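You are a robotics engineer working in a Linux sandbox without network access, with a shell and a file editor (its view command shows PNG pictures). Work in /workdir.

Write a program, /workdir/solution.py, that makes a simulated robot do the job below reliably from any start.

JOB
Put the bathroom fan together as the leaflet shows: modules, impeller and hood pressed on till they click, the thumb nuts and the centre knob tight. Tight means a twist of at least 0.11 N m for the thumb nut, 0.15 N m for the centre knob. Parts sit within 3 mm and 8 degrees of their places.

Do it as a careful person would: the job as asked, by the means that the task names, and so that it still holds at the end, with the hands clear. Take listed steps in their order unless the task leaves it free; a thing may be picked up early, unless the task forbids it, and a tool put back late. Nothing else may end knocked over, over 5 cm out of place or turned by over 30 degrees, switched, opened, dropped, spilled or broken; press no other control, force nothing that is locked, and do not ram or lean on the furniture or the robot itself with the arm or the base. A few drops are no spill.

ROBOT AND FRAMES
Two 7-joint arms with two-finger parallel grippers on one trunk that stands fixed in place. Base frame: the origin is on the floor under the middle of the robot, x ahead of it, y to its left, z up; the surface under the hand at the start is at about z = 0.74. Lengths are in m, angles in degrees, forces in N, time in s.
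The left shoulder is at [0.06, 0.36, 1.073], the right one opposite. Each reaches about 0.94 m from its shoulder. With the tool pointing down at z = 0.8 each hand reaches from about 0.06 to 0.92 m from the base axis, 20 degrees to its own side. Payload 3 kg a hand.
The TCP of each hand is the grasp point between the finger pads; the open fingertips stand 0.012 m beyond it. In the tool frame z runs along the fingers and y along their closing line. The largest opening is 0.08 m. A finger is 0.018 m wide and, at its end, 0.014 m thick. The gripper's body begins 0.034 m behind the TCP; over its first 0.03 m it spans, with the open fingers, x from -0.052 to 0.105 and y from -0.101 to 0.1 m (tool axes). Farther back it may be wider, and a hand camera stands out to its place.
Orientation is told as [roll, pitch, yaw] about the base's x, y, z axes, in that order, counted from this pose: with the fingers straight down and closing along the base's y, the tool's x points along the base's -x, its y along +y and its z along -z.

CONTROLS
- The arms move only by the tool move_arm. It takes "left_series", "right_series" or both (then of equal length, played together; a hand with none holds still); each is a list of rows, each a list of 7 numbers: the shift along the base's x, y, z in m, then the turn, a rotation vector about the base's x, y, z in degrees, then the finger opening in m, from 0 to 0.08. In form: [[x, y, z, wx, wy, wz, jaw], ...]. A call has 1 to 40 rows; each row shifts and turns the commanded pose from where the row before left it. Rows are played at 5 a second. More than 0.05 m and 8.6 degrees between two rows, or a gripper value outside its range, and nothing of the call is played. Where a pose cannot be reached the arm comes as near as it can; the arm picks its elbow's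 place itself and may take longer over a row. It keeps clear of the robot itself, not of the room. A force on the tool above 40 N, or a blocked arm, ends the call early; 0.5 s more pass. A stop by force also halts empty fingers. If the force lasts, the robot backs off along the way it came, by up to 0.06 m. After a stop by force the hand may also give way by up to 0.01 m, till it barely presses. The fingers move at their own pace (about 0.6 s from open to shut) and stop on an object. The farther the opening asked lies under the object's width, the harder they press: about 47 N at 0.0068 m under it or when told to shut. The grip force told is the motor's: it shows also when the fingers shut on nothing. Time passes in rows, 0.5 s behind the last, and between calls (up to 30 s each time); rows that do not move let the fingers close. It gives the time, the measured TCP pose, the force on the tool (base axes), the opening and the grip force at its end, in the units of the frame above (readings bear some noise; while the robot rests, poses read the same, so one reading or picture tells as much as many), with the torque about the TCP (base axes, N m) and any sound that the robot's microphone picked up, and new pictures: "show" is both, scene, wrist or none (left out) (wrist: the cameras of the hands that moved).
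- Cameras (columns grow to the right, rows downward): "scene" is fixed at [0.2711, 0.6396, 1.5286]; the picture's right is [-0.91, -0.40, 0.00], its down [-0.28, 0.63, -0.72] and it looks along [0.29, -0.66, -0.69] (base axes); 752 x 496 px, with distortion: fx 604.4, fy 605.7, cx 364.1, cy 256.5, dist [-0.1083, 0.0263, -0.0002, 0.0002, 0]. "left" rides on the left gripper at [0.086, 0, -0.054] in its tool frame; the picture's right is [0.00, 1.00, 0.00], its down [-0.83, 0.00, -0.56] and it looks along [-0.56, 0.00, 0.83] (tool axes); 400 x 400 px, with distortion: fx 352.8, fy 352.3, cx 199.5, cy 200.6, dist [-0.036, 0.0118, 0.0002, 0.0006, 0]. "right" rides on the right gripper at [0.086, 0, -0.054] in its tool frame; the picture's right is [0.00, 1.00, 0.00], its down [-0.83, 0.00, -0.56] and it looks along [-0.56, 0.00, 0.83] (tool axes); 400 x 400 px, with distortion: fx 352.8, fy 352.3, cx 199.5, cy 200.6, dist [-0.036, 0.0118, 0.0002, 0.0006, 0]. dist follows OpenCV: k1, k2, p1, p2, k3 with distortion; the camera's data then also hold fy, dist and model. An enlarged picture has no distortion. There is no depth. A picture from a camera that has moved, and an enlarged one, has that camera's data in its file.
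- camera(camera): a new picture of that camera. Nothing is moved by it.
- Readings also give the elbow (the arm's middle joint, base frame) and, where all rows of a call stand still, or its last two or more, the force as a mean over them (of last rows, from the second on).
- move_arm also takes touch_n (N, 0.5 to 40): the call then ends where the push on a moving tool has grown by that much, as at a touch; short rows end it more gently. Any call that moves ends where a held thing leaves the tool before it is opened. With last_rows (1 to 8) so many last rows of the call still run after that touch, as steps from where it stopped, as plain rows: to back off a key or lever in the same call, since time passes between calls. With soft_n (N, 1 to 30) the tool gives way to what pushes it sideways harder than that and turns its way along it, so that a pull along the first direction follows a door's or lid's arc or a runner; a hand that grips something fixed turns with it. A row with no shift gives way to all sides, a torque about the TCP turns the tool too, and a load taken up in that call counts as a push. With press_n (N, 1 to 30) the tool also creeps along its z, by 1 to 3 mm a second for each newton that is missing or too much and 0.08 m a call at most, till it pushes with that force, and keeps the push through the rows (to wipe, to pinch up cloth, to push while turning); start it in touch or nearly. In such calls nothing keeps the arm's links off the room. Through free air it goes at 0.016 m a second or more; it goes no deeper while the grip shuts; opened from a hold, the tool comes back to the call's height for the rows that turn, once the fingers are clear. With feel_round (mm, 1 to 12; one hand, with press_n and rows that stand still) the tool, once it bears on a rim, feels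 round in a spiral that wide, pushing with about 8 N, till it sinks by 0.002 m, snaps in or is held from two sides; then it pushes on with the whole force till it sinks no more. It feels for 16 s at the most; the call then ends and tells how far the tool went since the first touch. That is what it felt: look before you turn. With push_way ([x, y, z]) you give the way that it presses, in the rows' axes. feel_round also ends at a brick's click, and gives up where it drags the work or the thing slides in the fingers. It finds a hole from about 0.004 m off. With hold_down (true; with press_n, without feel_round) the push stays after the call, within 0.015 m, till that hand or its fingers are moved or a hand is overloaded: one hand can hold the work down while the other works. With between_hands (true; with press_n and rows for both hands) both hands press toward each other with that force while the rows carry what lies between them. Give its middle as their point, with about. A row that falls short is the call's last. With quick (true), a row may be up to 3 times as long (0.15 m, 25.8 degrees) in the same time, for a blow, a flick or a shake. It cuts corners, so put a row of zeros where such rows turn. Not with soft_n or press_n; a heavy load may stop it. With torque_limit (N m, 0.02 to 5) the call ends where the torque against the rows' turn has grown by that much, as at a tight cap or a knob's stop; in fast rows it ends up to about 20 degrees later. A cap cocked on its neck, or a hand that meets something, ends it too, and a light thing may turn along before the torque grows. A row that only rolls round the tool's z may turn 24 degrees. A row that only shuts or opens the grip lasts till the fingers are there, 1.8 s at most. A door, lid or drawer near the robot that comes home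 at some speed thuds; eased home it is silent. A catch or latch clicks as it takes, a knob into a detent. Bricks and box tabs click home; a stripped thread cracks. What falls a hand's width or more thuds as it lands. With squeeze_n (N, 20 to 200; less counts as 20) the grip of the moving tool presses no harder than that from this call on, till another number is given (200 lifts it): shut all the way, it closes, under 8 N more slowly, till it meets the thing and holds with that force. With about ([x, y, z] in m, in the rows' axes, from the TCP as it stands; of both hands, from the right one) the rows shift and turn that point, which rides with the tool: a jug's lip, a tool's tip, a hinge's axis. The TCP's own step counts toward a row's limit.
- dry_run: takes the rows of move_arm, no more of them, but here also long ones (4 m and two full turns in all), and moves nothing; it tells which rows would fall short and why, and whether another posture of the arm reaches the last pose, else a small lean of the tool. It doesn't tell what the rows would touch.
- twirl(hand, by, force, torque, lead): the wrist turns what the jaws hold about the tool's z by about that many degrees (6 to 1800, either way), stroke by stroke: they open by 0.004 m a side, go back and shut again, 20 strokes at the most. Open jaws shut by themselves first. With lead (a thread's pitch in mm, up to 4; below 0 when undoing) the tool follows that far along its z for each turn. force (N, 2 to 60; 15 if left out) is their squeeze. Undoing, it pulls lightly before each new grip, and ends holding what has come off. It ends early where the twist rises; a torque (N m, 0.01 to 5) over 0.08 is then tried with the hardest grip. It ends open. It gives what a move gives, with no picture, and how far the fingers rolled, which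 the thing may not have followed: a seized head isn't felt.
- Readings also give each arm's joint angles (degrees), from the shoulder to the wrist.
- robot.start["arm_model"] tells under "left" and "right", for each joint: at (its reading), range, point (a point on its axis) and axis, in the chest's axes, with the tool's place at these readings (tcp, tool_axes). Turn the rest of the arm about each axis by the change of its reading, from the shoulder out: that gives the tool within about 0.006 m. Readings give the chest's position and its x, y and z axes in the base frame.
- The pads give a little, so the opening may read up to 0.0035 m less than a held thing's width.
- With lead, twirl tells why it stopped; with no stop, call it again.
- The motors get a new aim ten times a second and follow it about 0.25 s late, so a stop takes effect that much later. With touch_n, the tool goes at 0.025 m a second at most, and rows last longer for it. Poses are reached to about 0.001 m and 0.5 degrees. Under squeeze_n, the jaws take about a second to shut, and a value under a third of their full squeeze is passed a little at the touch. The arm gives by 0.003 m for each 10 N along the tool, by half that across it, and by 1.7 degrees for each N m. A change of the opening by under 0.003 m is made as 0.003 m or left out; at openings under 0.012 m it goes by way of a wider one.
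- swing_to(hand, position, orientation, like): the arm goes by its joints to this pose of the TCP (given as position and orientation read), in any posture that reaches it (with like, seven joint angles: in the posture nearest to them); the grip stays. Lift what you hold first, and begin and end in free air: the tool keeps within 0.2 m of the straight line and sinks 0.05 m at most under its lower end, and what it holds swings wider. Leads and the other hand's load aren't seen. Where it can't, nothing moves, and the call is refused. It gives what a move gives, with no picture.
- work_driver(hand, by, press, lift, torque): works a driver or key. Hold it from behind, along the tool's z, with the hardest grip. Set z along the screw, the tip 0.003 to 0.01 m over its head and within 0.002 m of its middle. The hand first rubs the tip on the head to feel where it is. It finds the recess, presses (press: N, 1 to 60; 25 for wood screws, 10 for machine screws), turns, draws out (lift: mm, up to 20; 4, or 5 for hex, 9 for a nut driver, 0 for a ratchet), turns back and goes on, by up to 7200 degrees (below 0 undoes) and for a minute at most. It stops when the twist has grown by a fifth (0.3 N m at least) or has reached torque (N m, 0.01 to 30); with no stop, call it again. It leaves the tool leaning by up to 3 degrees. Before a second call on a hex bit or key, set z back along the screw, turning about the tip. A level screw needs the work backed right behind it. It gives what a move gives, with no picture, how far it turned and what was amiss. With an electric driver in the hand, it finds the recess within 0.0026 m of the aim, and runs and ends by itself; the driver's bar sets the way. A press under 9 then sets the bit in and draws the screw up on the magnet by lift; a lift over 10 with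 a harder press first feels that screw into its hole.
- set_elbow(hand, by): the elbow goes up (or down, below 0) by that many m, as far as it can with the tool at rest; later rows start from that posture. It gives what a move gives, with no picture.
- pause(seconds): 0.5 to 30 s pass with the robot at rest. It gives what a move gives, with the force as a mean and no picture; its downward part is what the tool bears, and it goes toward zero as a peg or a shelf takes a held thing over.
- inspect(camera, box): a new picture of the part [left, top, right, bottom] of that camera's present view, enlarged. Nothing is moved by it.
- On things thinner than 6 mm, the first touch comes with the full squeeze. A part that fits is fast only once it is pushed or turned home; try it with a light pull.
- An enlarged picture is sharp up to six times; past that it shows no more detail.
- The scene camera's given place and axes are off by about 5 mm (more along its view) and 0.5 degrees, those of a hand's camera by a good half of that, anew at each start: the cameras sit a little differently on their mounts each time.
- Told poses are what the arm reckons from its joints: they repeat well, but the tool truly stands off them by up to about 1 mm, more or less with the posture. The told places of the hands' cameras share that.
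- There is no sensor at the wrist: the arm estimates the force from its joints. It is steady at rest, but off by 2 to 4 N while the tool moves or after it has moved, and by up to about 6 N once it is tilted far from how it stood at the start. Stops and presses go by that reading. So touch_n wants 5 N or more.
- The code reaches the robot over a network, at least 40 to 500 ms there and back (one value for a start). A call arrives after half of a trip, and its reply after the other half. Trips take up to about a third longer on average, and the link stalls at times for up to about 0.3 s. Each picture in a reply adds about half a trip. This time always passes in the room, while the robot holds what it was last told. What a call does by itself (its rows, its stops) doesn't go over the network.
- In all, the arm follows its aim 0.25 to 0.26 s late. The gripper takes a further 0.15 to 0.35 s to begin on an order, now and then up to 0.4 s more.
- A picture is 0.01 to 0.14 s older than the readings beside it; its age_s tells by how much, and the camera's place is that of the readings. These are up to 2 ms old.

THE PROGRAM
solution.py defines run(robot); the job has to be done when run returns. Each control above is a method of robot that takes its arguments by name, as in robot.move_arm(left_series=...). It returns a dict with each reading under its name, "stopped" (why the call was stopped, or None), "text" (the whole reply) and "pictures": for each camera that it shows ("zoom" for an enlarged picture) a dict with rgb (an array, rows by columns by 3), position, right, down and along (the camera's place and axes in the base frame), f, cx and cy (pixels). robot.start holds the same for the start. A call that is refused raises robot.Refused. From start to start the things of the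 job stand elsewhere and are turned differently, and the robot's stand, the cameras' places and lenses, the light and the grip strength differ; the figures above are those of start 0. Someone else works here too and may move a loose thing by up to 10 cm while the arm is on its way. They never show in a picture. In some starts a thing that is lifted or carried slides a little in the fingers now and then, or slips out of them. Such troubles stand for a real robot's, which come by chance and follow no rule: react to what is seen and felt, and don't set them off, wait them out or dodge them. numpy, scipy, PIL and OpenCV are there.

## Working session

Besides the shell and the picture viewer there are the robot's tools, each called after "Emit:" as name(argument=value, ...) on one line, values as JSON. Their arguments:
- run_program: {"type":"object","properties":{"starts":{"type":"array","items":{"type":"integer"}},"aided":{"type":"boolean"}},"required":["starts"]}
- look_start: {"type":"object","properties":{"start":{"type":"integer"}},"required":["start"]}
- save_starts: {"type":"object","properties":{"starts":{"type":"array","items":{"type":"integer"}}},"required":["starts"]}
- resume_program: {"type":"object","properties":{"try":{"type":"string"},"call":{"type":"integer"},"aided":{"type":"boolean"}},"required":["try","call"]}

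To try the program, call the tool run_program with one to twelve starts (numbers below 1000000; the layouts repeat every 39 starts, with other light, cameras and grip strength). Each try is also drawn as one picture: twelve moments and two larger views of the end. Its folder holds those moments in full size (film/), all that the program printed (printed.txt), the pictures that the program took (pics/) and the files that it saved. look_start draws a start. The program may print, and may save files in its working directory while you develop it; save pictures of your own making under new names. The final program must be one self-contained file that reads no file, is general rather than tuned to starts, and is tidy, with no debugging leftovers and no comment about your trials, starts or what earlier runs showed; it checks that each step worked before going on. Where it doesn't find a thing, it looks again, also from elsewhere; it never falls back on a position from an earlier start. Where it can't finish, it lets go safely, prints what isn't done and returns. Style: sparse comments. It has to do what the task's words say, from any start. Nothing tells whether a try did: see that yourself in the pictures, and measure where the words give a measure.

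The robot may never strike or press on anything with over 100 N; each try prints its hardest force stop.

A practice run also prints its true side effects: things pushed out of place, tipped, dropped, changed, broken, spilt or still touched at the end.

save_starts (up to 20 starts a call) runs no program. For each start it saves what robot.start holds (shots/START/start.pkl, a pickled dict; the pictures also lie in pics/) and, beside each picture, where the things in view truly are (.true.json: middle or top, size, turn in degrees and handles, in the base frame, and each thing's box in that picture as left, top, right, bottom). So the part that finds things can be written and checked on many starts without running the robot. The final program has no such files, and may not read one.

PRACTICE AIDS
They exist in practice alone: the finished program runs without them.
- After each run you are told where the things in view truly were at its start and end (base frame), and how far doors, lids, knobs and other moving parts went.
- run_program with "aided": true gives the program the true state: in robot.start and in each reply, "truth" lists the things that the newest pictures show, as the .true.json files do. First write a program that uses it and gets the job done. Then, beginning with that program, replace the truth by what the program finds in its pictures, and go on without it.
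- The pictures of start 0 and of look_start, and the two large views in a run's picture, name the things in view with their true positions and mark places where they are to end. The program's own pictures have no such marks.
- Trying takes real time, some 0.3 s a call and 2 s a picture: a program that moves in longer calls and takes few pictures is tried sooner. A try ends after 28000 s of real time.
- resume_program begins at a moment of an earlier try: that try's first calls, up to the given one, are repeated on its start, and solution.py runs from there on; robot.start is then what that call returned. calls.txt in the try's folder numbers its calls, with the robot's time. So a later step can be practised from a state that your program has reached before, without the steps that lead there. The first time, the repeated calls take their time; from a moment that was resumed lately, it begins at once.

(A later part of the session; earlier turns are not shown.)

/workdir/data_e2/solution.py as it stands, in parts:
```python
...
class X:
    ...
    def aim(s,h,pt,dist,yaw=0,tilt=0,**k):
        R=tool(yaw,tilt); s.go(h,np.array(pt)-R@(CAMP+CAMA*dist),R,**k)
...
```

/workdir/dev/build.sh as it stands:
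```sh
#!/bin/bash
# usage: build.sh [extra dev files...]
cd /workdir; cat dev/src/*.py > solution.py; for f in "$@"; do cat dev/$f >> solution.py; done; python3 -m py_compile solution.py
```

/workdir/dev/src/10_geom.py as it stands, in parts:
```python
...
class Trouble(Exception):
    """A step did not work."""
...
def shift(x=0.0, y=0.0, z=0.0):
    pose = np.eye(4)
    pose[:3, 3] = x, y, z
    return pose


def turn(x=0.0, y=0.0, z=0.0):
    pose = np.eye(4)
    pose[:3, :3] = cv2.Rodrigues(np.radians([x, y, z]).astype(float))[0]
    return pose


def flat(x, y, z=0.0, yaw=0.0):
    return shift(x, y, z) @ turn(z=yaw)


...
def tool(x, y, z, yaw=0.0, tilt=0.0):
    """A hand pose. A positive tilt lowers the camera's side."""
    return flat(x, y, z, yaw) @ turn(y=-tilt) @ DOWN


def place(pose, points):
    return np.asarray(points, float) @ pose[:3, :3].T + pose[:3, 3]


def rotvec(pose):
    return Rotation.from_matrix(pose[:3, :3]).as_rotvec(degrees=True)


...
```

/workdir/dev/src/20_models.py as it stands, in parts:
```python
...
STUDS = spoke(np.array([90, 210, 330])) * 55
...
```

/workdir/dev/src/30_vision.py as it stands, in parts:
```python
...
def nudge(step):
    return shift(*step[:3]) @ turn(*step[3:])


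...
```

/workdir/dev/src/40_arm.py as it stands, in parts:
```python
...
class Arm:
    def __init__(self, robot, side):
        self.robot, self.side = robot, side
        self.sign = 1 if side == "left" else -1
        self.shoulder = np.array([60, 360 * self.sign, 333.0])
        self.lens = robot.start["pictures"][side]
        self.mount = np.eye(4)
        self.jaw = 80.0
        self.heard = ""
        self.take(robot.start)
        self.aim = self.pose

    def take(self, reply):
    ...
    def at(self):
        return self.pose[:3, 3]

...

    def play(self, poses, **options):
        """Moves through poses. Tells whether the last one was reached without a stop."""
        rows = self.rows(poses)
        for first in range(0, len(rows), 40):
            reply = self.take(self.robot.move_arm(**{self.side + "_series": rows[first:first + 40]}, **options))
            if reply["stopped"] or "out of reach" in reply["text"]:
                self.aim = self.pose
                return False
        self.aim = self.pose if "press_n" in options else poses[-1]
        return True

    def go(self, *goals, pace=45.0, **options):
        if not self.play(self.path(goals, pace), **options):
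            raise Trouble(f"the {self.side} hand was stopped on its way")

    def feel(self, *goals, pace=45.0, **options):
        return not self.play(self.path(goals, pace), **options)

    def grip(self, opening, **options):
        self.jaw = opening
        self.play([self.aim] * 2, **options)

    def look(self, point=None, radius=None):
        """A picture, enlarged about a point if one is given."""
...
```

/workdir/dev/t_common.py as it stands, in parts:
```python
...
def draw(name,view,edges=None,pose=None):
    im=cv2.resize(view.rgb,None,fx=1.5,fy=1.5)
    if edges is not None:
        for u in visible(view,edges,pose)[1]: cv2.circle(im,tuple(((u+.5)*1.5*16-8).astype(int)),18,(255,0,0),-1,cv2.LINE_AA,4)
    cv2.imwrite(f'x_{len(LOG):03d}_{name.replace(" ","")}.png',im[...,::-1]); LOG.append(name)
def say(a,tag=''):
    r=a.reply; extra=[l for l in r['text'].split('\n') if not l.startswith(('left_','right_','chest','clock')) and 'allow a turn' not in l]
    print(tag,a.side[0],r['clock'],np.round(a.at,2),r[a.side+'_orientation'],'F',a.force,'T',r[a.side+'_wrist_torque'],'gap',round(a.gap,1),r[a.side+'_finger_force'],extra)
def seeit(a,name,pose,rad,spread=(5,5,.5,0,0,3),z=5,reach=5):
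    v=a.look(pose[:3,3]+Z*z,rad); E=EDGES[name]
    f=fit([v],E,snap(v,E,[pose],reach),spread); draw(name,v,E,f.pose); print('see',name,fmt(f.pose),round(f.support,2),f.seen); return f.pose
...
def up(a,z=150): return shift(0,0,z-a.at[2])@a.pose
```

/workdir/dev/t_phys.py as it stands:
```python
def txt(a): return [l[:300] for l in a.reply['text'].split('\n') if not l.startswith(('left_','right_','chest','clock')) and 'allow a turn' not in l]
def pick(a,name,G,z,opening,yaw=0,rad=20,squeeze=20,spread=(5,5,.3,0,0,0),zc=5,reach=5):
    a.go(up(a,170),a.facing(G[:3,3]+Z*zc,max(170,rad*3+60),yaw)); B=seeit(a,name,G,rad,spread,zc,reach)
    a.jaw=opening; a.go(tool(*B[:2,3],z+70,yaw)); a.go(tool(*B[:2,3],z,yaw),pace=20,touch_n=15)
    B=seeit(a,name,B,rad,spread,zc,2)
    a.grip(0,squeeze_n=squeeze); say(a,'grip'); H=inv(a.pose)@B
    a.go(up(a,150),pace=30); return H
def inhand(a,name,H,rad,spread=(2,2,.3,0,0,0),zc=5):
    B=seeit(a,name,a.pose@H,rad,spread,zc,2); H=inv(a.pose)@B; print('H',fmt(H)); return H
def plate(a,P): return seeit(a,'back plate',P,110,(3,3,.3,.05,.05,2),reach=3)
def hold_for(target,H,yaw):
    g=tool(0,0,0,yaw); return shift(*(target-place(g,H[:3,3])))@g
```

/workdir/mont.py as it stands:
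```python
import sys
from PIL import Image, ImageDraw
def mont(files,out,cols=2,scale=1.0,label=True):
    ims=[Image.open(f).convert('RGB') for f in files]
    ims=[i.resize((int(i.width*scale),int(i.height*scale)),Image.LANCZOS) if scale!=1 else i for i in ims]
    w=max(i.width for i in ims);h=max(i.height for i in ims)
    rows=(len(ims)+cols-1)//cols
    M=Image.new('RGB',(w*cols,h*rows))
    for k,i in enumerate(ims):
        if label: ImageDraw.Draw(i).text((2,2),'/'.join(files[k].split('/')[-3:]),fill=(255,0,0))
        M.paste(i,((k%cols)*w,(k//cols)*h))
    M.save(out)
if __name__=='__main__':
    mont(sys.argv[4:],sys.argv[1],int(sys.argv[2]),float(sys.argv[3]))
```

View /workdir/tmp/m.png

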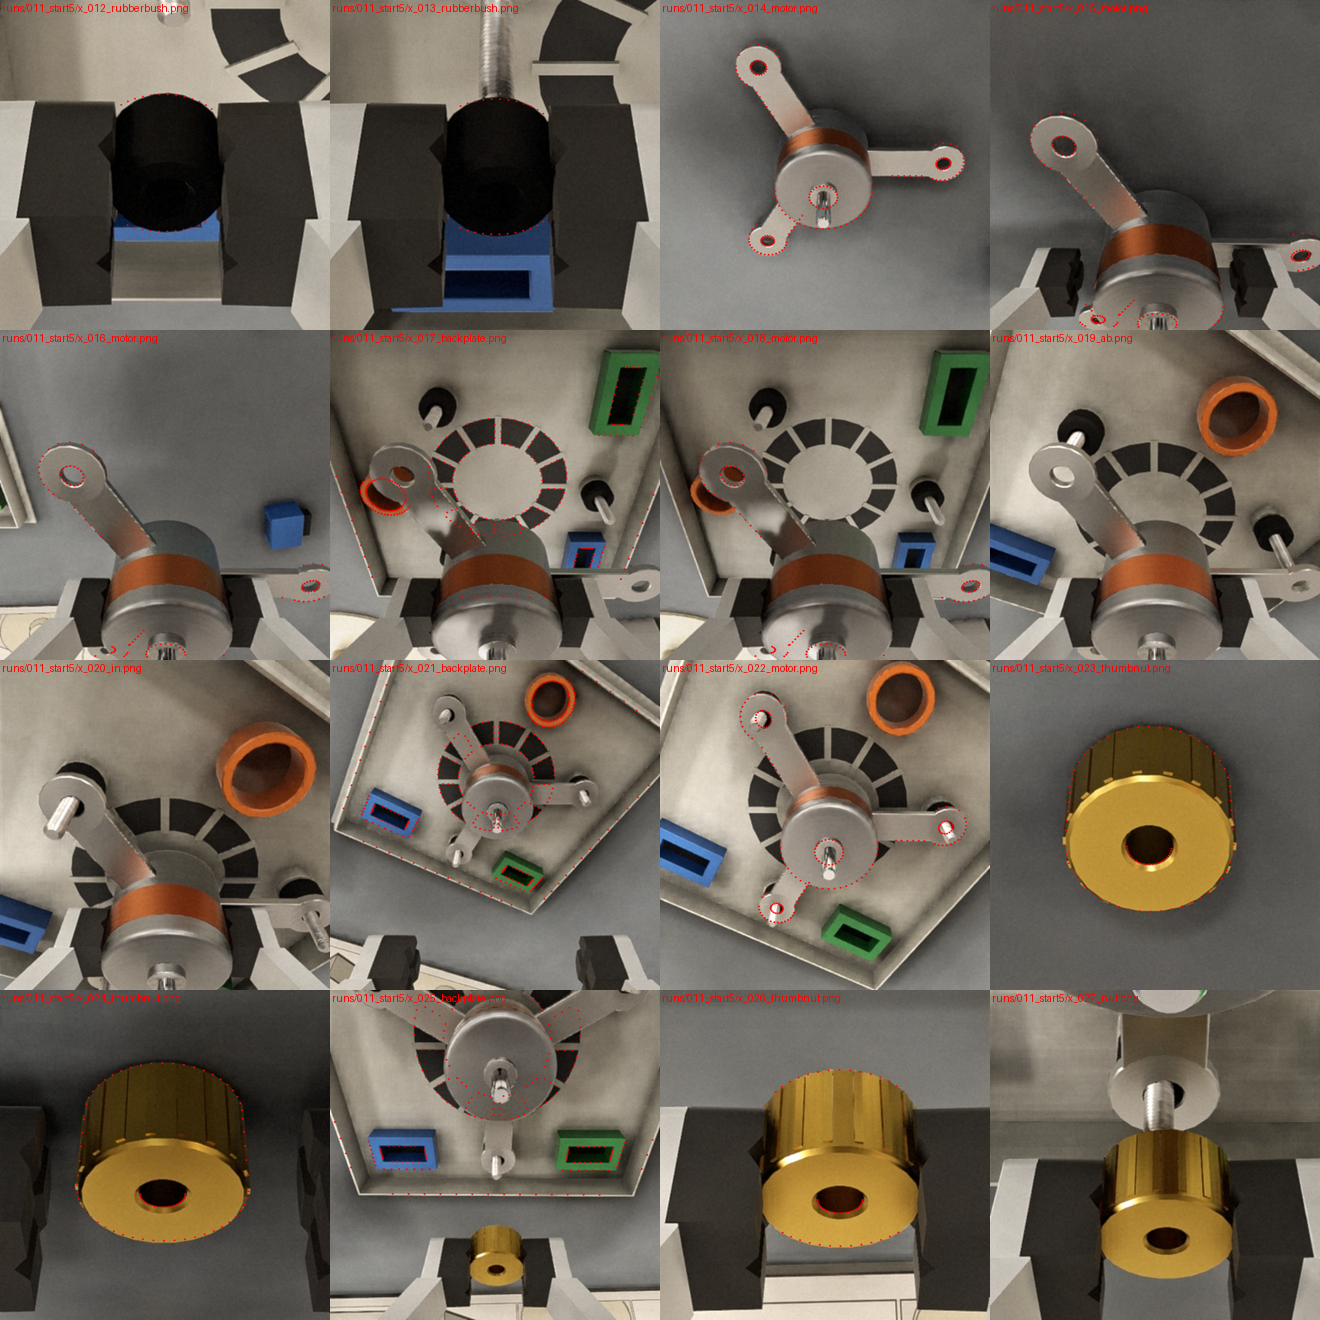

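```bash
cd /workdir; python3 - <<'E'
s=open('dev/src/40_arm.py').read()
old=s[s.index("    def play("):s.index("    def go(")]
new='''    def play(self, poses, **options):
        """Moves through poses. Tells whether the last one was reached without a stop."""
        rows = self.rows(poses)
        for first in range(0, len(rows), 40):
            reply = self.take(self.robot.move_arm(**{self.side + "_series": rows[first:first + 40]}, **options))
            if reply["stopped"] or "out of reach" in reply["text"]:
                self.aim = self.pose
                return False
        self.aim = self.pose if "press_n" in options else poses[-1]
        return True

    def trim(self):
        """In free air the readings scatter about the commanded pose: this takes out the drift."""
        self.aim = shift(*(self.at + self.aim[:3, 3]) / 2) @ turn(*rotvec(self.pose @ inv(self.aim)) / 2) \\
            @ shift(*-self.aim[:3, 3]) @ self.aim

'''
s=s.replace(old,new)
s=s.replace('''            raise Trouble(f"the {self.side} hand was stopped on its way")
''','''            raise Trouble(f"the {self.side} hand was stopped on its way")
        self.trim()
''')
s=s.replace('self.lens = robot.start["pictures"][side]','self.lens = (robot.start["pictures"].get(side) or robot.camera(camera=side)["pictures"][side])')
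open('dev/src/40_arm.py','w').write(s)
E
cat > dev/t3.py <<'E'
def run(robot):
    L,R=Arm(robot,'left'),Arm(robot,'right'); L.jaw=0
    L.mount=nudge(np.array([-0.58,-1.4,-4.14,.09,-.06,-.01])); P=flat(558.7,-49.5,0,-90.3); H=inv(tool(0,0,0))@shift(-2.4,0,-13.9)
    S=place(P,STUDS[0]); L.go(up(L,90)); P=plate(L,P); S=place(P,STUDS[0]); H=inhand(L,'thumb nut',H,20)
    g=hold_for(S,H,0); L.go(shift(0,0,50)@g);L.go(shift(0,0,41)@g,pace=20); say(L,'above'); print(g[:3,3])
    L.feel(shift(0,0,20)@g,touch_n=6); say(L,'in'); draw('nut',L.look(S+Z*35,25))
    for i in range(4):
        L.take(robot.twirl(hand='left',by=720,force=15,torque=0.14,lead=0.8)); L.aim=L.pose; say(L,'twirl'); draw('nut',L.look(S+Z*30,25)); P=plate(L,P)
E
dev/build.sh t_common.py t_phys.py t3.py
```

```text
(no output)
```

Emit:
resume_program(try="runs/011_start5", call=91, aided=true)

```text
start 5: the program ran to its end; ended at 279 s after 21 calls; force stops 0; side effects: none; picture: runs/012_start5/film.png
truly, at the start (base frame, m): fan back plate middle [0.56, -0.05, 0.758], turned -90.0 degrees; rubber bush middle [0.381, -0.112, 0.745], turned -74.0 degrees; rubber bush middle [0.521, 0.088, 0.745], turned 162.0 degrees; rubber bush middle [0.426, 0.202, 0.745], turned -124.0 degrees; fan motor middle [0.571, 0.175, 0.769], turned 0.0 degrees; capacitor middle [0.378, 0.342, 0.757], turned -104.0 degrees; filter mat middle [0.587, -0.564, 0.748], turned 75.0 degrees; front disc middle [0.421, -0.252, 0.748], turned -172.0 degrees; thumb nut middle [0.365, -0.013, 0.746], turned 43.0 degrees; thumb nut middle [0.475, 0.216, 0.746], turned -112.0 degrees; thumb nut middle [0.634, 0.37, 0.746], turned -122.0 degrees; impeller middle [0.548, 0.361, 0.753], turned -91.0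 degrees; timer module middle [0.437, 0.137, 0.751], turned 107.0 degrees; humidity module middle [0.646, 0.27, 0.751], turned 11.0 degrees; fan hood middle [0.623, -0.287, 0.801], turned -80.0 degrees; centre knob middle [0.476, -0.457, 0.749], turned 53.0 degrees
truly, at the end (base frame, m): fan back plate middle [0.558, -0.038, 0.758], turned -101.0 degrees; rubber bush middle [0.611, -0.048, 0.755], turned -80.0 degrees; fan motor middle [0.553, -0.024, 0.777], turned 19.0 degrees; capacitor middle [0.378, 0.342, 0.757], turned -104.0 degrees; filter mat middle [0.587, -0.564, 0.748], turned 75.0 degrees; front disc middle [0.421, -0.252, 0.748], turned -172.0 degrees; thumb nut middle [0.365, -0.013, 0.746], turned 43.0 degrees; thumb nut middle [0.612, -0.049, 0.769], turned -123.0 degrees; thumb nut middle [0.634, 0.37, 0.746], turned -122.0 degrees; impeller middle [0.548, 0.361, 0.753], turned -91.0 degrees; timer module middle [0.437, 0.137, 0.751], turned 107.0 degrees; humidity module middle [0.646, 0.27, 0.751], turned 11.0 degrees; fan hood middle [0.623, -0.287, 0.801], turned -80.0 degrees; centre knob middle [0.476, -0.457, 0.749], turned 53.0 degrees; fan leaflet middle [0.873, -0.025, 0.873], turned -87.0 degrees
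see back plate [558.59 -49.49  -0.03] yaw -90.29 lean 0.00 0.74 187
see thumb nut [614.66 -48.15  76.54] yaw -0.10 lean 0.22 1.0 54
H [ 2.99  0.27 13.54] yaw 180.00 lean 180.00
above l 111.7 [616.3 -50.   54.5] [0.0, -0.1, -0.1] F [ 0.1 -0.3  0.3] T [0.17, -0.05, 0.11] gap 18.2 20.2 []
[616.57828911 -50.03567118  13.51011256]
in l 113.1 [616.3 -50.   41.2] [0.0, -0.1, -0.1] F [-0.4 -1.1 -0.2] T [-0.05, -0.14, 0.22] gap 18.2 20.7 ["stopped in row 1 (left hand): the force on the tool changed by as much as was asked; the commanded pose now lies on the row's line, as far along as the tool got"]
twirl l 154.7 [615.4 -49.6  40.3] [-0.5, -0.3, 179.6] F [-0.1  1.6  0.2] T [-0.01, -0.08, -0.02] gap 29.2 0.1 ['fingers rolled: 720.0', 'strokes: 5']
see back plate [560.38 -48.89   0.05] yaw -90.76 lean 0.01 0.66 137
twirl l 205.4 [614.4 -48.2  40. ] [-1.0, -0.5, 179.2] F [ 0.7  0.  -1.3] T [0.0, -0.1, -0.07] gap 29.2 0.0 ['fingers rolled: 720.0', 'strokes: 5']
see back plate [559.18 -47.85   0.11] yaw -90.96 lean 0.02 0.65 134
twirl l 265.1 [613.5 -48.   38.4] [-1.3, -0.1, -140.4] F [ 0.1  0.2 -0.8] T [0.01, 0.05, -0.31] gap 29.2 0.0 ['fingers rolled: 693.0', 'strokes: 6', 'stopped: the twist at the wrist rose to the torque asked for']
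see back plate [557.03 -44.11   0.15] yaw -94.69 lean 0.02 0.81 135
twirl l 278.3 [613.2 -48.5  38.4] [-0.8, -0.1, -145.1] F [-0.4  0.6 -0.9] T [-0.03, -0.1, -0.1] gap 29.2 0.0 ['fingers rolled: 2.0', 'strokes: 2', 'stopped: the twist at the wrist rose to the torque asked for']
see back plate [557.35 -45.13   0.23] yaw -94.69 lean 0.02 0.18 135
```

```bash
cd /workdir; tail -22 runs/012*/calls.txt | head -30; python3 mont.py tmp/m.png 4 0.5 $(ls runs/012*/x_*.png | tail -8); ls -l --time-style=full-iso runs/012*/ | awk '{print $7,$9}' | head -20
```

```text
91 108.8 s inspect
92 108.9 s camera
93 109.0 s camera
94 109.9 s move_arm
95 110.0 s inspect
96 110.1 s inspect
97 110.9 s move_arm
98 111.7 s move_arm
99 113.1 s move_arm
100 113.2 s inspect
101 154.7 s twirl
102 154.8 s inspect
103 154.8 s inspect
104 205.4 s twirl
105 205.5 s inspect
106 205.6 s inspect
107 265.1 s twirl
108 265.1 s inspect
109 265.2 s inspect
110 278.3 s twirl
111 278.4 s inspect
112 278.5 s inspect
 
00:00:00.000000000 calls.txt
12:37:03.593662387 film
00:00:00.000000000 film.png
12:36:55.439364228 pics
12:36:55.477662090 printed.txt
12:30:40.874754353 solution.py
12:32:14.477651820 x_000_backplate.png
12:32:14.857651834 x_001_thumbnut.png
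12:32:19.673652010 x_002_nut.png
12:33:32.529654672 x_003_nut.png
12:33:32.853654684 x_004_backplate.png
12:34:53.769657642 x_005_nut.png
12:34:54.141657655 x_006_backplate.png
12:36:31.849661226 x_007_nut.png
12:36:32.281661242 x_008_backplate.png
12:36:55.065662075 x_009_nut.png
12:36:55.477662090 x_010_backplate.png
```

View /workdir/tmp/m.png

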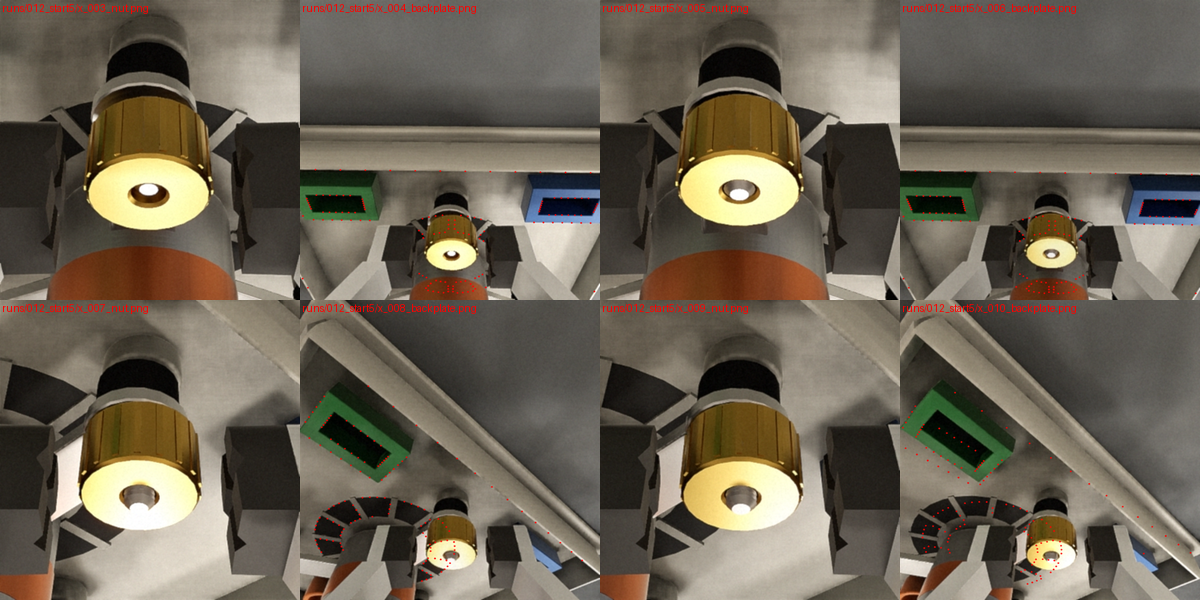

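```bash
cd /workdir; cat > dev/t3.py <<'E'
def roll(a,step,n,dz=0,**o):
    r=a.take(a.robot.move_arm(**{a.side+'_series':[[0,0,dz/1000,0,0,step,a.jaw/1000]]*n},**o)); a.aim=a.pose
    print('roll',step,n,o,r['clock'],np.round(a.at,1),r[a.side+'_orientation'],a.force,r[a.side+'_wrist_torque'],round(a.gap,1),r[a.side+'_finger_force'],[t[:110] for t in txt(a)])
def run(robot):
    L=Arm(robot,'left'); L.jaw=29
    L.mount=nudge(np.array([-0.58,-1.4,-4.14,.09,-.06,-.01])); P=flat(557.5,-38.5,0,-101)
    L.go(up(L,100),tool(612,-49,100,0))
    for lim in (.04,.08,.15):
        roll(L,24,2); roll(L,-24,4,torque_limit=lim); L.go(tool(612,-49,100,0)); 
        roll(L,3,2); roll(L,-3,6,torque_limit=lim)
    L.go(tool(612,-49,100,0)); P=seeit(L,'back plate',P,110,(3,3,.3,.05,.05,2),reach=5); S=place(P,STUDS[0])
    L.go(tool(*S[:2],60,0),tool(*S[:2],37,0),pace=20); N=seeit(L,'thumb nut',flat(*S[:2],23),20,(2,2,.3,0,0,0),5,2)
    L.grip(0,squeeze_n=200); say(L,'grip')
    roll(L,0,4,press_n=12)
    for lim in (.15,.25,.35,.5,.8):
        roll(L,-2,20,press_n=12,torque_limit=lim); draw('t',L.look()); roll(L,1.5,1,press_n=12)
    L.grip(29); L.go(up(L,100)); P=seeit(L,'back plate',P,110,(3,3,.3,.05,.05,2),reach=5)
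E
dev/build.sh t_common.py t_phys.py t3.py
```

```text
(no output)
```

Emit:
resume_program(try="runs/012_start5", call=112, aided=true)

```text
start 5: the program ran to its end; ended at 327 s after 41 calls; force stops 0; side effects: none; picture: runs/013_start5/film.png
truly, at the start (base frame, m): fan back plate middle [0.56, -0.05, 0.758], turned -90.0 degrees; rubber bush middle [0.381, -0.112, 0.745], turned -74.0 degrees; rubber bush middle [0.521, 0.088, 0.745], turned 162.0 degrees; rubber bush middle [0.426, 0.202, 0.745], turned -124.0 degrees; fan motor middle [0.571, 0.175, 0.769], turned 0.0 degrees; capacitor middle [0.378, 0.342, 0.757], turned -104.0 degrees; filter mat middle [0.587, -0.564, 0.748], turned 75.0 degrees; front disc middle [0.421, -0.252, 0.748], turned -172.0 degrees; thumb nut middle [0.365, -0.013, 0.746], turned 43.0 degrees; thumb nut middle [0.475, 0.216, 0.746], turned -112.0 degrees; thumb nut middle [0.634, 0.37, 0.746], turned -122.0 degrees; impeller middle [0.548, 0.361, 0.753], turned -91.0 degrees; timer module middle [0.437, 0.137, 0.751], turned 107.0 degrees; humidity module middle [0.646, 0.27, 0.751], turned 11.0 degrees; fan hood middle [0.623, -0.287, 0.801], turned -80.0 degrees; centre knob middle [0.476, -0.457, 0.749], turned 53.0 degrees
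truly, at the end (base frame, m): fan back plate middle [0.563, -0.044, 0.758], turned -100.0 degrees; rubber bush middle [0.617, -0.053, 0.755], turned -79.0 degrees; rubber bush middle [0.527, -0.085, 0.755], turned -121.0 degrees; fan motor middle [0.559, -0.029, 0.777], turned 19.0 degrees; capacitor middle [0.378, 0.342, 0.757], turned -104.0 degrees; filter mat middle [0.587, -0.564, 0.748], turned 75.0 degrees; front disc middle [0.421, -0.252, 0.748], turned -172.0 degrees; thumb nut middle [0.365, -0.013, 0.746], turned 43.0 degrees; thumb nut middle [0.617, -0.054, 0.769], turned -174.0 degrees; thumb nut middle [0.634, 0.37, 0.746], turned -122.0 degrees; impeller middle [0.548, 0.361, 0.753], turned -91.0 degrees; timer module middle [0.437, 0.137, 0.751], turned 107.0 degrees; humidity module middle [0.646, 0.27, 0.751], turned 11.0 degrees; fan hood middle [0.623, -0.287, 0.801], turned -80.0 degrees; centre knob middle [0.476, -0.457, 0.749], turned 53.0 degrees; fan leaflet middle [0.873, -0.025, 0.873], turned -87.0 degrees
.9] [-0.1  0.4  0.1] [0.18, -0.19, -0.16] 29.2 0.0 []
roll -3 6 {'torque_limit': 0.15} 302.6 [610.9 -49.1 100. ] [-0.2, -0.1, 2.2] [-0.1 -0.1 -0.5] [0.29, -0.15, -0.14] 29.2 0.0 ['stopped in row 3 (left hand): the torque grew by the amount asked; the commanded pose is now the measured one']
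see back plate [556.71 -38.93   0.05] yaw -101.19 lean 0.01 0.76 195
see thumb nut [610.53 -49.62  23.32] yaw 0.00 lean 0.00 0.56 88
grip l 306.4 [610.5 -50.1  37.3] [0.0, 0.0, 0.0] F [-1.2  1.3  1.6] T [0.08, -0.04, 0.06] gap 18.4 48.7 []
roll 0 4 {'press_n': 12} 307.7 [611.  -50.4  37.2] [-0.1, -0.1, -0.1] [-3.9  2.4 12.6] [0.15, 0.01, -0.01] 18.4 48.9 []
roll -2 20 {'press_n': 12, 'torque_limit': 0.15} 310.5 [611.7 -49.8  36.4] [0.1, -0.1, -19.1] [-1.   1.6  0.8] [0.2, -0.05, -0.06] 17.8 48.8 ['stopped in row 12 (left hand): the torque grew by the amount asked; the commanded pose is now the measured one']
roll 1.5 1 {'press_n': 12} 311.4 [612.7 -50.9  36.4] [0.0, -0.2, -17.8] [-1.5  3.4  8.4] [0.03, 0.05, -0.25] 17.6 48.6 []
roll -2 20 {'press_n': 12, 'torque_limit': 0.25} 312.4 [613.1 -51.1  36.3] [-0.1, -0.5, -18.6] [ 0.7  2.5 -0.1] [0.01, -0.07, -0.06] 17.6 48.7 ['stopped in row 3 (left hand): the torque grew by the amount asked; the commanded pose is now the measured one']
roll 1.5 1 {'press_n': 12} 313.2 [613.4 -51.4  36.4] [-0.1, -0.6, -17.5] [-3.4  3.   9.4] [0.02, -0.13, -0.19] 17.6 49.5 []
roll -2 20 {'press_n': 12, 'torque_limit': 0.35} 314.6 [614.2 -52.1  36. ] [-0.1, -0.5, -22.0] [-1.4  0.1  0.4] [0.1, -0.07, 0.02] 17.8 48.9 ['stopped in row 4 (left hand): the torque grew by the amount asked; the commanded pose is now the measured one']
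roll 1.5 1 {'press_n': 12} 315.6 [614.7 -52.4  35.9] [0.0, -0.7, -20.9] [-3.7  3.2  9.2] [0.11, 0.03, -0.21] 17.8 48.9 []
roll -2 20 {'press_n': 12, 'torque_limit': 0.5} 317.7 [615.3 -52.9  35.5] [-0.2, -0.8, -26.7] [-0.3  0.   1.2] [0.33, -0.26, 0.01] 17.8 49.2 ['stopped in row 4 (left hand): the torque grew by the amount asked; the commanded pose is now the measured one']
roll 1.5 1 {'press_n': 12} 318.6 [615.5 -53.   35.5] [-0.1, -0.9, -25.3] [-2.8  1.6  7. ] [0.3, 0.01, -0.1] 17.8 49.5 []
roll -2 20 {'press_n': 12, 'torque_limit': 0.8} 323.9 [617.3 -54.5  35.3] [-0.1, -1.0, -64.7] [-1.4  0.4 12.9] [0.26, 0.06, 0.26] 17.8 48.9 []
roll 1.5 1 {'press_n': 12} 324.8 [617.3 -54.4  35.3] [-0.1, -0.9, -63.9] [-0.8  1.7 10.9] [0.14, -0.05, -0.09] 17.8 48.9 []
see back plate [562.06 -44.11   0.27] yaw -100.60 lean 0.01 0.76 226
```

```bash
cd /workdir; cat runs/013*/printed.txt | cut -c1-330
```

```text
roll 24 2 {} 284.3 [613.2 -47.9 100. ] [-0.2, 0.3, 48.6] [-0.3 -0.2  0.6] [0.2, 0.05, -0.09] 29.2 0.0 []
roll -24 4 {'torque_limit': 0.04} 285.1 [612.5 -49.1 100. ] [-0.2, 0.2, 45.7] [-0.6  0.9 -0.9] [0.16, -0.01, -0.03] 29.2 0.1 ['stopped in row 2 (left hand): the torque grew by the amount asked; the commanded pose is now the measured one']
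roll 3 2 {} 287.8 [612.6 -48.6 100.2] [-0.2, 0.1, 5.9] [ 0.2  0.1 -0.4] [0.21, -0.05, -0.01] 29.2 0.1 []
roll -3 6 {'torque_limit': 0.04} 289.7 [612.  -48.4 100.1] [-0.1, 0.0, -10.6] [-1.1  0.3 -0.9] [0.05, -0.19, -0.13] 29.2 0.1 ['stopped in row 6 (left hand): the torque grew by the amount asked; the commanded pose is now the measured one']
roll 24 2 {} 290.7 [612.2 -48.5 100.1] [-0.2, 0.2, 37.9] [-0.9  0.5 -0.6] [0.03, -0.04, -0.18] 29.2 0.0 []
roll -24 4 {'torque_limit': 0.08} 292.2 [612.1 -48.8 100.5] [0.0, 0.0, -20.8] [-0.4 -0.5  0.2] [0.11, -0.02, -0.14] 29.2 0.0 ['stopped in row 3 (left hand): the torque grew by the amount asked; the commanded pose is now the measured one']
roll 3 2 {} 294.3 [612.3 -49.1  99.6] [-0.1, 0.1, 5.9] [-0.9 -0.4 -0.1] [0.29, -0.12, 0.02] 29.2 0.0 []
roll -3 6 {'torque_limit': 0.08} 296.1 [611.8 -49.9 100. ] [0.0, 0.0, -12.0] [-0.2  0.5 -1.1] [0.13, 0.08, -0.05] 29.2 0.1 []
roll 24 2 {} 297.0 [612.1 -49.4 100.1] [-0.2, 0.2, 36.6] [ 1.  -1.  -0.5] [0.23, 0.22, -0.01] 29.2 0.0 []
roll -24 4 {'torque_limit': 0.15} 298.4 [612.4 -49.6  99.7] [0.3, 0.2, -60.6] [ 0.  -0.7 -0.1] [0.04, 0.02, -0.1] 29.2 0.0 []
roll 3 2 {} 301.5 [611.5 -48.5 100. ] [-0.2, -0.1, 6.9] [-0.1  0.4  0.1] [0.18, -0.19, -0.16] 29.2 0.0 []
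roll -3 6 {'torque_limit': 0.15} 302.6 [610.9 -49.1 100. ] [-0.2, -0.1, 2.2] [-0.1 -0.1 -0.5] [0.29, -0.15, -0.14] 29.2 0.0 ['stopped in row 3 (left hand): the torque grew by the amount asked; the commanded pose is now the measured one']
see back plate [556.71 -38.93   0.05] yaw -101.19 lean 0.01 0.76 195
see thumb nut [610.53 -49.62  23.32] yaw 0.00 lean 0.00 0.56 88
grip l 306.4 [610.5 -50.1  37.3] [0.0, 0.0, 0.0] F [-1.2  1.3  1.6] T [0.08, -0.04, 0.06] gap 18.4 48.7 []
roll 0 4 {'press_n': 12} 307.7 [611.  -50.4  37.2] [-0.1, -0.1, -0.1] [-3.9  2.4 12.6] [0.15, 0.01, -0.01] 18.4 48.9 []
roll -2 20 {'press_n': 12, 'torque_limit': 0.15} 310.5 [611.7 -49.8  36.4] [0.1, -0.1, -19.1] [-1.   1.6  0.8] [0.2, -0.05, -0.06] 17.8 48.8 ['stopped in row 12 (left hand): the torque grew by the amount asked; the commanded pose is now the measured one']
roll 1.5 1 {'press_n': 12} 311.4 [612.7 -50.9  36.4] [0.0, -0.2, -17.8] [-1.5  3.4  8.4] [0.03, 0.05, -0.25] 17.6 48.6 []
roll -2 20 {'press_n': 12, 'torque_limit': 0.25} 312.4 [613.1 -51.1  36.3] [-0.1, -0.5, -18.6] [ 0.7  2.5 -0.1] [0.01, -0.07, -0.06] 17.6 48.7 ['stopped in row 3 (left hand): the torque grew by the amount asked; the commanded pose is now the measured one']
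roll 1.5 1 {'press_n': 12} 313.2 [613.4 -51.4  36.4] [-0.1, -0.6, -17.5] [-3.4  3.   9.4] [0.02, -0.13, -0.19] 17.6 49.5 []
roll -2 20 {'press_n': 12, 'torque_limit': 0.35} 314.6 [614.2 -52.1  36. ] [-0.1, -0.5, -22.0] [-1.4  0.1  0.4] [0.1, -0.07, 0.02] 17.8 48.9 ['stopped in row 4 (left hand): the torque grew by the amount asked; the commanded pose is now the measured one']
roll 1.5 1 {'press_n': 12} 315.6 [614.7 -52.4  35.9] [0.0, -0.7, -20.9] [-3.7  3.2  9.2] [0.11, 0.03, -0.21] 17.8 48.9 []
roll -2 20 {'press_n': 12, 'torque_limit': 0.5} 317.7 [615.3 -52.9  35.5] [-0.2, -0.8, -26.7] [-0.3  0.   1.2] [0.33, -0.26, 0.01] 17.8 49.2 ['stopped in row 4 (left hand): the torque grew by the amount asked; the commanded pose is now the measured one']
roll 1.5 1 {'press_n': 12} 318.6 [615.5 -53.   35.5] [-0.1, -0.9, -25.3] [-2.8  1.6  7. ] [0.3, 0.01, -0.1] 17.8 49.5 []
roll -2 20 {'press_n': 12, 'torque_limit': 0.8} 323.9 [617.3 -54.5  35.3] [-0.1, -1.0, -64.7] [-1.4  0.4 12.9] [0.26, 0.06, 0.26] 17.8 48.9 []
roll 1.5 1 {'press_n': 12} 324.8 [617.3 -54.4  35.3] [-0.1, -0.9, -63.9] [-0.8  1.7 10.9] [0.14, -0.05, -0.09] 17.8 48.9 []
see back plate [562.06 -44.11   0.27] yaw -100.60 lean 0.01 0.76 226
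```

```bash
cd /workdir; cat >> dev/t_phys.py <<'E'
def roll(a,step,n,dz=0,still=0,**o):
    r=a.take(a.robot.move_arm(**{a.side+'_series':[[0,0,dz/1000,0,0,step,a.jaw/1000]]*n+[[0,0,0,0,0,0,a.jaw/1000]]*still},**o)); a.aim=a.pose
    tr=[(t['name'][-5:],t['yaw']) for t in r.get('truth',[]) if np.hypot(*(np.array(t['centre'][:2])*1000-a.at[:2]))<60]
    print('roll',step,n,r['clock'],np.round(a.at,1),r[a.side+'_orientation'],a.force,r[a.side+'_wrist_torque'],round(a.gap,1),r[a.side+'_finger_force'],[t[:110] for t in txt(a) if 'picture' not in t],tr)
E
cat > dev/t3.py <<'E'
def run(robot):
    L=Arm(robot,'left'); L.jaw=29
    L.mount=nudge(np.array([-0.58,-1.4,-4.14,.09,-.06,-.01])); P=flat(557.5,-38.5,0,-101)
    L.go(up(L,100),tool(612,-49,100,0))
    P=seeit(L,'back plate',P,110,(3,3,.3,.05,.05,2),reach=5); S=place(P,STUDS[0])
    L.go(tool(*S[:2],60,0),tool(*S[:2],37,0),pace=20)
    L.grip(0,squeeze_n=200); say(L,'grip')
    roll(L,0,4,press_n=15)
    for i in range(5): roll(L,5,3,still=3,show='wrist')
    for i in range(20): roll(L,-5,2,still=3,show='wrist')
    L.grip(29); L.go(up(L,100)); P=seeit(L,'back plate',P,110,(3,3,.3,.05,.05,2),reach=5)
E
dev/build.sh t_common.py t_phys.py t3.py
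```

```text
(no output)
```

Emit:
resume_program(try="runs/012_start5", call=112, aided=true)

```text
start 5: the program ran to its end; ended at 331 s after 34 calls; force stops 0; side effects: none; picture: runs/014_start5/film.png
truly, at the start (base frame, m): fan back plate middle [0.56, -0.05, 0.758], turned -90.0 degrees; rubber bush middle [0.381, -0.112, 0.745], turned -74.0 degrees; rubber bush middle [0.521, 0.088, 0.745], turned 162.0 degrees; rubber bush middle [0.426, 0.202, 0.745], turned -124.0 degrees; fan motor middle [0.571, 0.175, 0.769], turned 0.0 degrees; capacitor middle [0.378, 0.342, 0.757], turned -104.0 degrees; filter mat middle [0.587, -0.564, 0.748], turned 75.0 degrees; front disc middle [0.421, -0.252, 0.748], turned -172.0 degrees; thumb nut middle [0.365, -0.013, 0.746], turned 43.0 degrees; thumb nut middle [0.475, 0.216, 0.746], turned -112.0 degrees; thumb nut middle [0.634, 0.37, 0.746], turned -122.0 degrees; impeller middle [0.548, 0.361, 0.753], turned -91.0 degrees; timer module middle [0.437, 0.137, 0.751], turned 107.0 degrees; humidity module middle [0.646, 0.27, 0.751], turned 11.0 degrees; fan hood middle [0.623, -0.287, 0.801], turned -80.0 degrees; centre knob middle [0.476, -0.457, 0.749], turned 53.0 degrees
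truly, at the end (base frame, m): fan back plate middle [0.563, -0.024, 0.758], turned -119.0 degrees; rubber bush middle [0.611, -0.05, 0.755], turned -97.0 degrees; rubber bush middle [0.562, 0.031, 0.755], turned 128.0 degrees; fan motor middle [0.563, -0.009, 0.777], turned 1.0 degrees; capacitor middle [0.378, 0.342, 0.757], turned -104.0 degrees; filter mat middle [0.587, -0.564, 0.748], turned 75.0 degrees; front disc middle [0.421, -0.252, 0.748], turned -172.0 degrees; thumb nut middle [0.365, -0.013, 0.746], turned 43.0 degrees; thumb nut middle [0.612, -0.051, 0.769], turned 126.0 degrees; thumb nut middle [0.634, 0.37, 0.746], turned -122.0 degrees; impeller middle [0.548, 0.361, 0.753], turned -91.0 degrees; timer module middle [0.437, 0.137, 0.751], turned 107.0 degrees; humidity module middle [0.646, 0.27, 0.751], turned 11.0 degrees; fan hood middle [0.623, -0.287, 0.801], turned -80.0 degrees; centre knob middle [0.476, -0.457, 0.749], turned 53.0 degrees; fan leaflet middle [0.873, -0.025, 0.873], turned -87.0 degrees
nut', -87.0)]
roll -5 2 306.0 [611.6 -50.4  36.1] [-0.2, -0.2, 15.0] [ 0.   1.1 11.2] [-0.02, -0.05, -0.13] 17.6 49.1 [] [('plate', -101.0), (' bush', -80.0), ('b nut', -97.0)]
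roll -5 2 307.6 [611.7 -50.3  36. ] [-0.1, -0.2, 5.2] [-2.6  4.1 13.2] [0.01, -0.04, -0.16] 17.6 48.7 [] [('plate', -101.0), (' bush', -80.0), ('b nut', -107.0)]
roll -5 2 309.1 [611.7 -50.3  35.9] [-0.2, -0.2, -4.7] [-2.6  4.1 13.3] [0.38, -0.09, -0.09] 17.6 48.9 [] [('plate', -101.0), (' bush', -80.0), ('b nut', -117.0)]
roll -5 2 310.7 [611.8 -50.2  35.8] [-0.1, -0.2, -14.5] [-2.7  2.1 13.3] [0.19, -0.08, 0.14] 17.8 49.0 [] [('plate', -101.0), (' bush', -80.0), ('b nut', -126.0)]
roll -5 2 312.3 [612.  -50.3  35.7] [-0.1, -0.4, -24.5] [0.5 0.4 8.5] [0.3, -0.09, 0.0] 17.8 49.1 [] [('plate', -101.0), (' bush', -80.0), ('b nut', -135.0)]
roll -5 2 313.9 [612.1 -50.2  35.3] [-0.1, -0.4, -34.2] [-0.6  1.3 10.5] [0.05, -0.04, 0.31] 17.8 48.9 [] [('plate', -101.0), (' bush', -80.0), ('b nut', -144.0)]
roll -5 2 315.5 [612.6 -50.6  35.2] [0.1, -0.2, -44.1] [-0.3 -0.4 10.1] [0.04, -0.28, 0.1] 17.8 48.9 [] [('plate', -105.0), (' bush', -84.0), ('b nut', -153.0)]
roll -5 2 317.1 [611.9 -50.5  35.2] [0.2, -0.3, -54.4] [ 0.7 -0.7  8.7] [-0.08, -0.07, 0.39] 17.8 48.7 [] [('plate', -115.0), (' bush', -94.0), ('b nut', -163.0)]
roll -5 2 318.7 [611.5 -50.7  35.2] [0.1, -0.4, -64.6] [-0.5 -1.3  9.8] [0.09, 0.04, 0.0] 17.8 49.3 [] [('plate', -119.0), (' bush', -97.0), ('b nut', -173.0)]
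roll -5 2 320.3 [611.6 -50.7  35.2] [0.1, -0.2, -74.6] [-0.4  0.1  8.3] [-0.11, -0.22, 0.17] 17.8 49.0 [] [('plate', -119.0), (' bush', -97.0), ('b nut', 176.0)]
roll -5 2 321.9 [611.8 -50.6  35.2] [0.1, -0.1, -84.7] [1.2 0.1 9.1] [0.12, -0.02, -0.01] 17.8 49.0 [] [('plate', -119.0), (' bush', -97.0), ('b nut', 166.0)]
roll -5 2 323.5 [611.8 -50.6  35.2] [0.1, -0.2, -94.7] [ 1.8 -1.6  9.9] [0.16, 0.13, 0.0] 17.8 48.6 [] [('plate', -119.0), (' bush', -97.0), ('b nut', 156.0)]
roll -5 2 325.1 [611.8 -50.6  35.2] [0.1, -0.1, -104.7] [ 2.2 -0.8  9.4] [0.23, 0.08, 0.04] 17.8 49.2 [] [('plate', -119.0), (' bush', -97.0), ('b nut', 146.0)]
roll -5 2 326.7 [611.9 -50.6  35.1] [0.1, 0.0, -114.6] [ 2.8 -1.2  8.3] [0.14, 0.16, 0.16] 17.8 49.0 [] [('plate', -119.0), (' bush', -97.0), ('b nut', 136.0)]
roll -5 2 328.3 [611.9 -50.6  35.1] [0.2, 0.0, -124.4] [ 0.7 -0.9  8.4] [0.34, 0.19, 0.06] 17.8 49.0 [] [('plate', -119.0), (' bush', -97.0), ('b nut', 126.0)]
see back plate [557.29 -35.38   0.21] yaw -100.92 lean 0.00 0.09 258
```

```bash
cd /workdir; cat runs/014*/printed.txt | cut -c1-230
```

```text
see back plate [556.89 -39.15   0.28] yaw -101.26 lean 0.00 0.78 199
grip l 286.2 [610.9 -49.3  37.6] [0.2, 0.2, 0.0] F [-0.1  0.9  0.7] T [-0.04, -0.05, 0.04] gap 18.4 49.3 []
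roll 0 4 287.6 [611.5 -49.8  37.5] [0.0, -0.1, -0.2] [-4.   5.2 16.3] [-0.07, 0.01, -0.17] 18.4 49.5 [] [('plate', -101.0), (' bush', -80.0), ('b nut', -123.0)]
roll 5 3 289.3 [611.6 -50.2  37.3] [0.0, -0.3, 14.7] [-2.3  4.6 14.3] [0.2, 0.06, -0.01] 18.4 49.2 [] [('plate', -101.0), (' bush', -79.0), ('b nut', -106.0)]
roll 5 3 291.1 [611.8 -50.5  36.7] [-0.3, 0.0, 30.2] [-2.6  3.6 15.1] [0.15, 0.06, -0.19] 17.6 49.5 [] [('plate', -101.0), (' bush', -79.0), ('b nut', -83.0)]
roll 5 3 292.9 [611.9 -50.6  36.7] [-0.3, 0.1, 45.0] [-2.   0.9 13.8] [0.09, -0.02, -0.12] 17.6 49.0 [] [('plate', -101.0), (' bush', -80.0), ('b nut', -68.0)]
roll 5 3 294.7 [612.1 -50.8  36.6] [-0.4, -0.1, 59.9] [-0.7  1.1 11.2] [0.0, 0.06, 0.01] 17.6 48.8 [] [('plate', -101.0), (' bush', -80.0), ('b nut', -53.0)]
roll 5 3 296.5 [612.2 -50.8  36.5] [-0.5, 0.1, 74.8] [ 0.2  0.4 12.6] [0.24, 0.12, 0.05] 17.6 49.1 [] [('plate', -101.0), (' bush', -80.0), ('b nut', -38.0)]
roll -5 2 298.1 [612.1 -50.8  36.4] [-0.3, 0.1, 65.0] [ 0.4  0.8 11.6] [-0.13, 0.08, -0.25] 17.6 48.9 [] [('plate', -101.0), (' bush', -80.0), ('b nut', -48.0)]
roll -5 2 299.6 [612.  -50.7  36.3] [-0.5, 0.0, 55.2] [ 0.4  0.2 11.1] [0.29, 0.29, 0.05] 17.6 48.8 [] [('plate', -101.0), (' bush', -80.0), ('b nut', -57.0)]
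roll -5 2 301.2 [611.9 -50.7  36.3] [-0.3, -0.2, 45.1] [ 0.7  1.  11.4] [0.04, 0.16, -0.06] 17.6 48.3 [] [('plate', -101.0), (' bush', -80.0), ('b nut', -67.0)]
roll -5 2 302.8 [611.8 -50.6  36.2] [-0.2, -0.2, 35.5] [-0.4  1.9 11.5] [-0.28, 0.15, 0.0] 17.6 49.2 [] [('plate', -101.0), (' bush', -80.0), ('b nut', -77.0)]
roll -5 2 304.4 [611.7 -50.5  36.2] [-0.2, -0.2, 25.0] [-0.7  0.5 11.2] [0.02, 0.04, -0.08] 17.6 49.1 [] [('plate', -101.0), (' bush', -80.0), ('b nut', -87.0)]
roll -5 2 306.0 [611.6 -50.4  36.1] [-0.2, -0.2, 15.0] [ 0.   1.1 11.2] [-0.02, -0.05, -0.13] 17.6 49.1 [] [('plate', -101.0), (' bush', -80.0), ('b nut', -97.0)]
roll -5 2 307.6 [611.7 -50.3  36. ] [-0.1, -0.2, 5.2] [-2.6  4.1 13.2] [0.01, -0.04, -0.16] 17.6 48.7 [] [('plate', -101.0), (' bush', -80.0), ('b nut', -107.0)]
roll -5 2 309.1 [611.7 -50.3  35.9] [-0.2, -0.2, -4.7] [-2.6  4.1 13.3] [0.38, -0.09, -0.09] 17.6 48.9 [] [('plate', -101.0), (' bush', -80.0), ('b nut', -117.0)]
roll -5 2 310.7 [611.8 -50.2  35.8] [-0.1, -0.2, -14.5] [-2.7  2.1 13.3] [0.19, -0.08, 0.14] 17.8 49.0 [] [('plate', -101.0), (' bush', -80.0), ('b nut', -126.0)]
roll -5 2 312.3 [612.  -50.3  35.7] [-0.1, -0.4, -24.5] [0.5 0.4 8.5] [0.3, -0.09, 0.0] 17.8 49.1 [] [('plate', -101.0), (' bush', -80.0), ('b nut', -135.0)]
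roll -5 2 313.9 [612.1 -50.2  35.3] [-0.1, -0.4, -34.2] [-0.6  1.3 10.5] [0.05, -0.04, 0.31] 17.8 48.9 [] [('plate', -101.0), (' bush', -80.0), ('b nut', -144.0)]
roll -5 2 315.5 [612.6 -50.6  35.2] [0.1, -0.2, -44.1] [-0.3 -0.4 10.1] [0.04, -0.28, 0.1] 17.8 48.9 [] [('plate', -105.0), (' bush', -84.0), ('b nut', -153.0)]
roll -5 2 317.1 [611.9 -50.5  35.2] [0.2, -0.3, -54.4] [ 0.7 -0.7  8.7] [-0.08, -0.07, 0.39] 17.8 48.7 [] [('plate', -115.0), (' bush', -94.0), ('b nut', -163.0)]
roll -5 2 318.7 [611.5 -50.7  35.2] [0.1, -0.4, -64.6] [-0.5 -1.3  9.8] [0.09, 0.04, 0.0] 17.8 49.3 [] [('plate', -119.0), (' bush', -97.0), ('b nut', -173.0)]
roll -5 2 320.3 [611.6 -50.7  35.2] [0.1, -0.2, -74.6] [-0.4  0.1  8.3] [-0.11, -0.22, 0.17] 17.8 49.0 [] [('plate', -119.0), (' bush', -97.0), ('b nut', 176.0)]
roll -5 2 321.9 [611.8 -50.6  35.2] [0.1, -0.1, -84.7] [1.2 0.1 9.1] [0.12, -0.02, -0.01] 17.8 49.0 [] [('plate', -119.0), (' bush', -97.0), ('b nut', 166.0)]
roll -5 2 323.5 [611.8 -50.6  35.2] [0.1, -0.2, -94.7] [ 1.8 -1.6  9.9] [0.16, 0.13, 0.0] 17.8 48.6 [] [('plate', -119.0), (' bush', -97.0), ('b nut', 156.0)]
roll -5 2 325.1 [611.8 -50.6  35.2] [0.1, -0.1, -104.7] [ 2.2 -0.8  9.4] [0.23, 0.08, 0.04] 17.8 49.2 [] [('plate', -119.0), (' bush', -97.0), ('b nut', 146.0)]
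roll -5 2 326.7 [611.9 -50.6  35.1] [0.1, 0.0, -114.6] [ 2.8 -1.2  8.3] [0.14, 0.16, 0.16] 17.8 49.0 [] [('plate', -119.0), (' bush', -97.0), ('b nut', 136.0)]
roll -5 2 328.3 [611.9 -50.6  35.1] [0.2, 0.0, -124.4] [ 0.7 -0.9  8.4] [0.34, 0.19, 0.06] 17.8 49.0 [] [('plate', -119.0), (' bush', -97.0), ('b nut', 126.0)]
see back plate [557.29 -35.38   0.21] yaw -100.92 lean 0.00 0.09 258
```

```bash
cd /workdir; cat > dev/t3.py <<'E'
def run(robot):
    L=Arm(robot,'left'); L.jaw=29
    L.go(up(L,60),tool(611.3,-49.5,60,0),tool(611.3,-49.5,38,0),pace=20)
    L.grip(0,squeeze_n=200); say(L,'grip')
    roll(L,0,4,press_n=26)
    roll(L,5,8,press_n=26)
    base=set(L.reply.keys()); print(L.reply['text'])
    for i in range(40):
        r=L.take(robot.move_arm(left_series=[[0,0,0,0,0,-3,0]]))
        print(r['left_orientation'][2],r['left_wrist_torque'][2],r['left_wrist_force'][2],set(r.keys())-base,txt(L),len(r['text']))
    L.aim=L.pose
    L.grip(29); L.go(up(L,100))
E
dev/build.sh t_common.py t_phys.py t3.py
```

```text
(no output)
```

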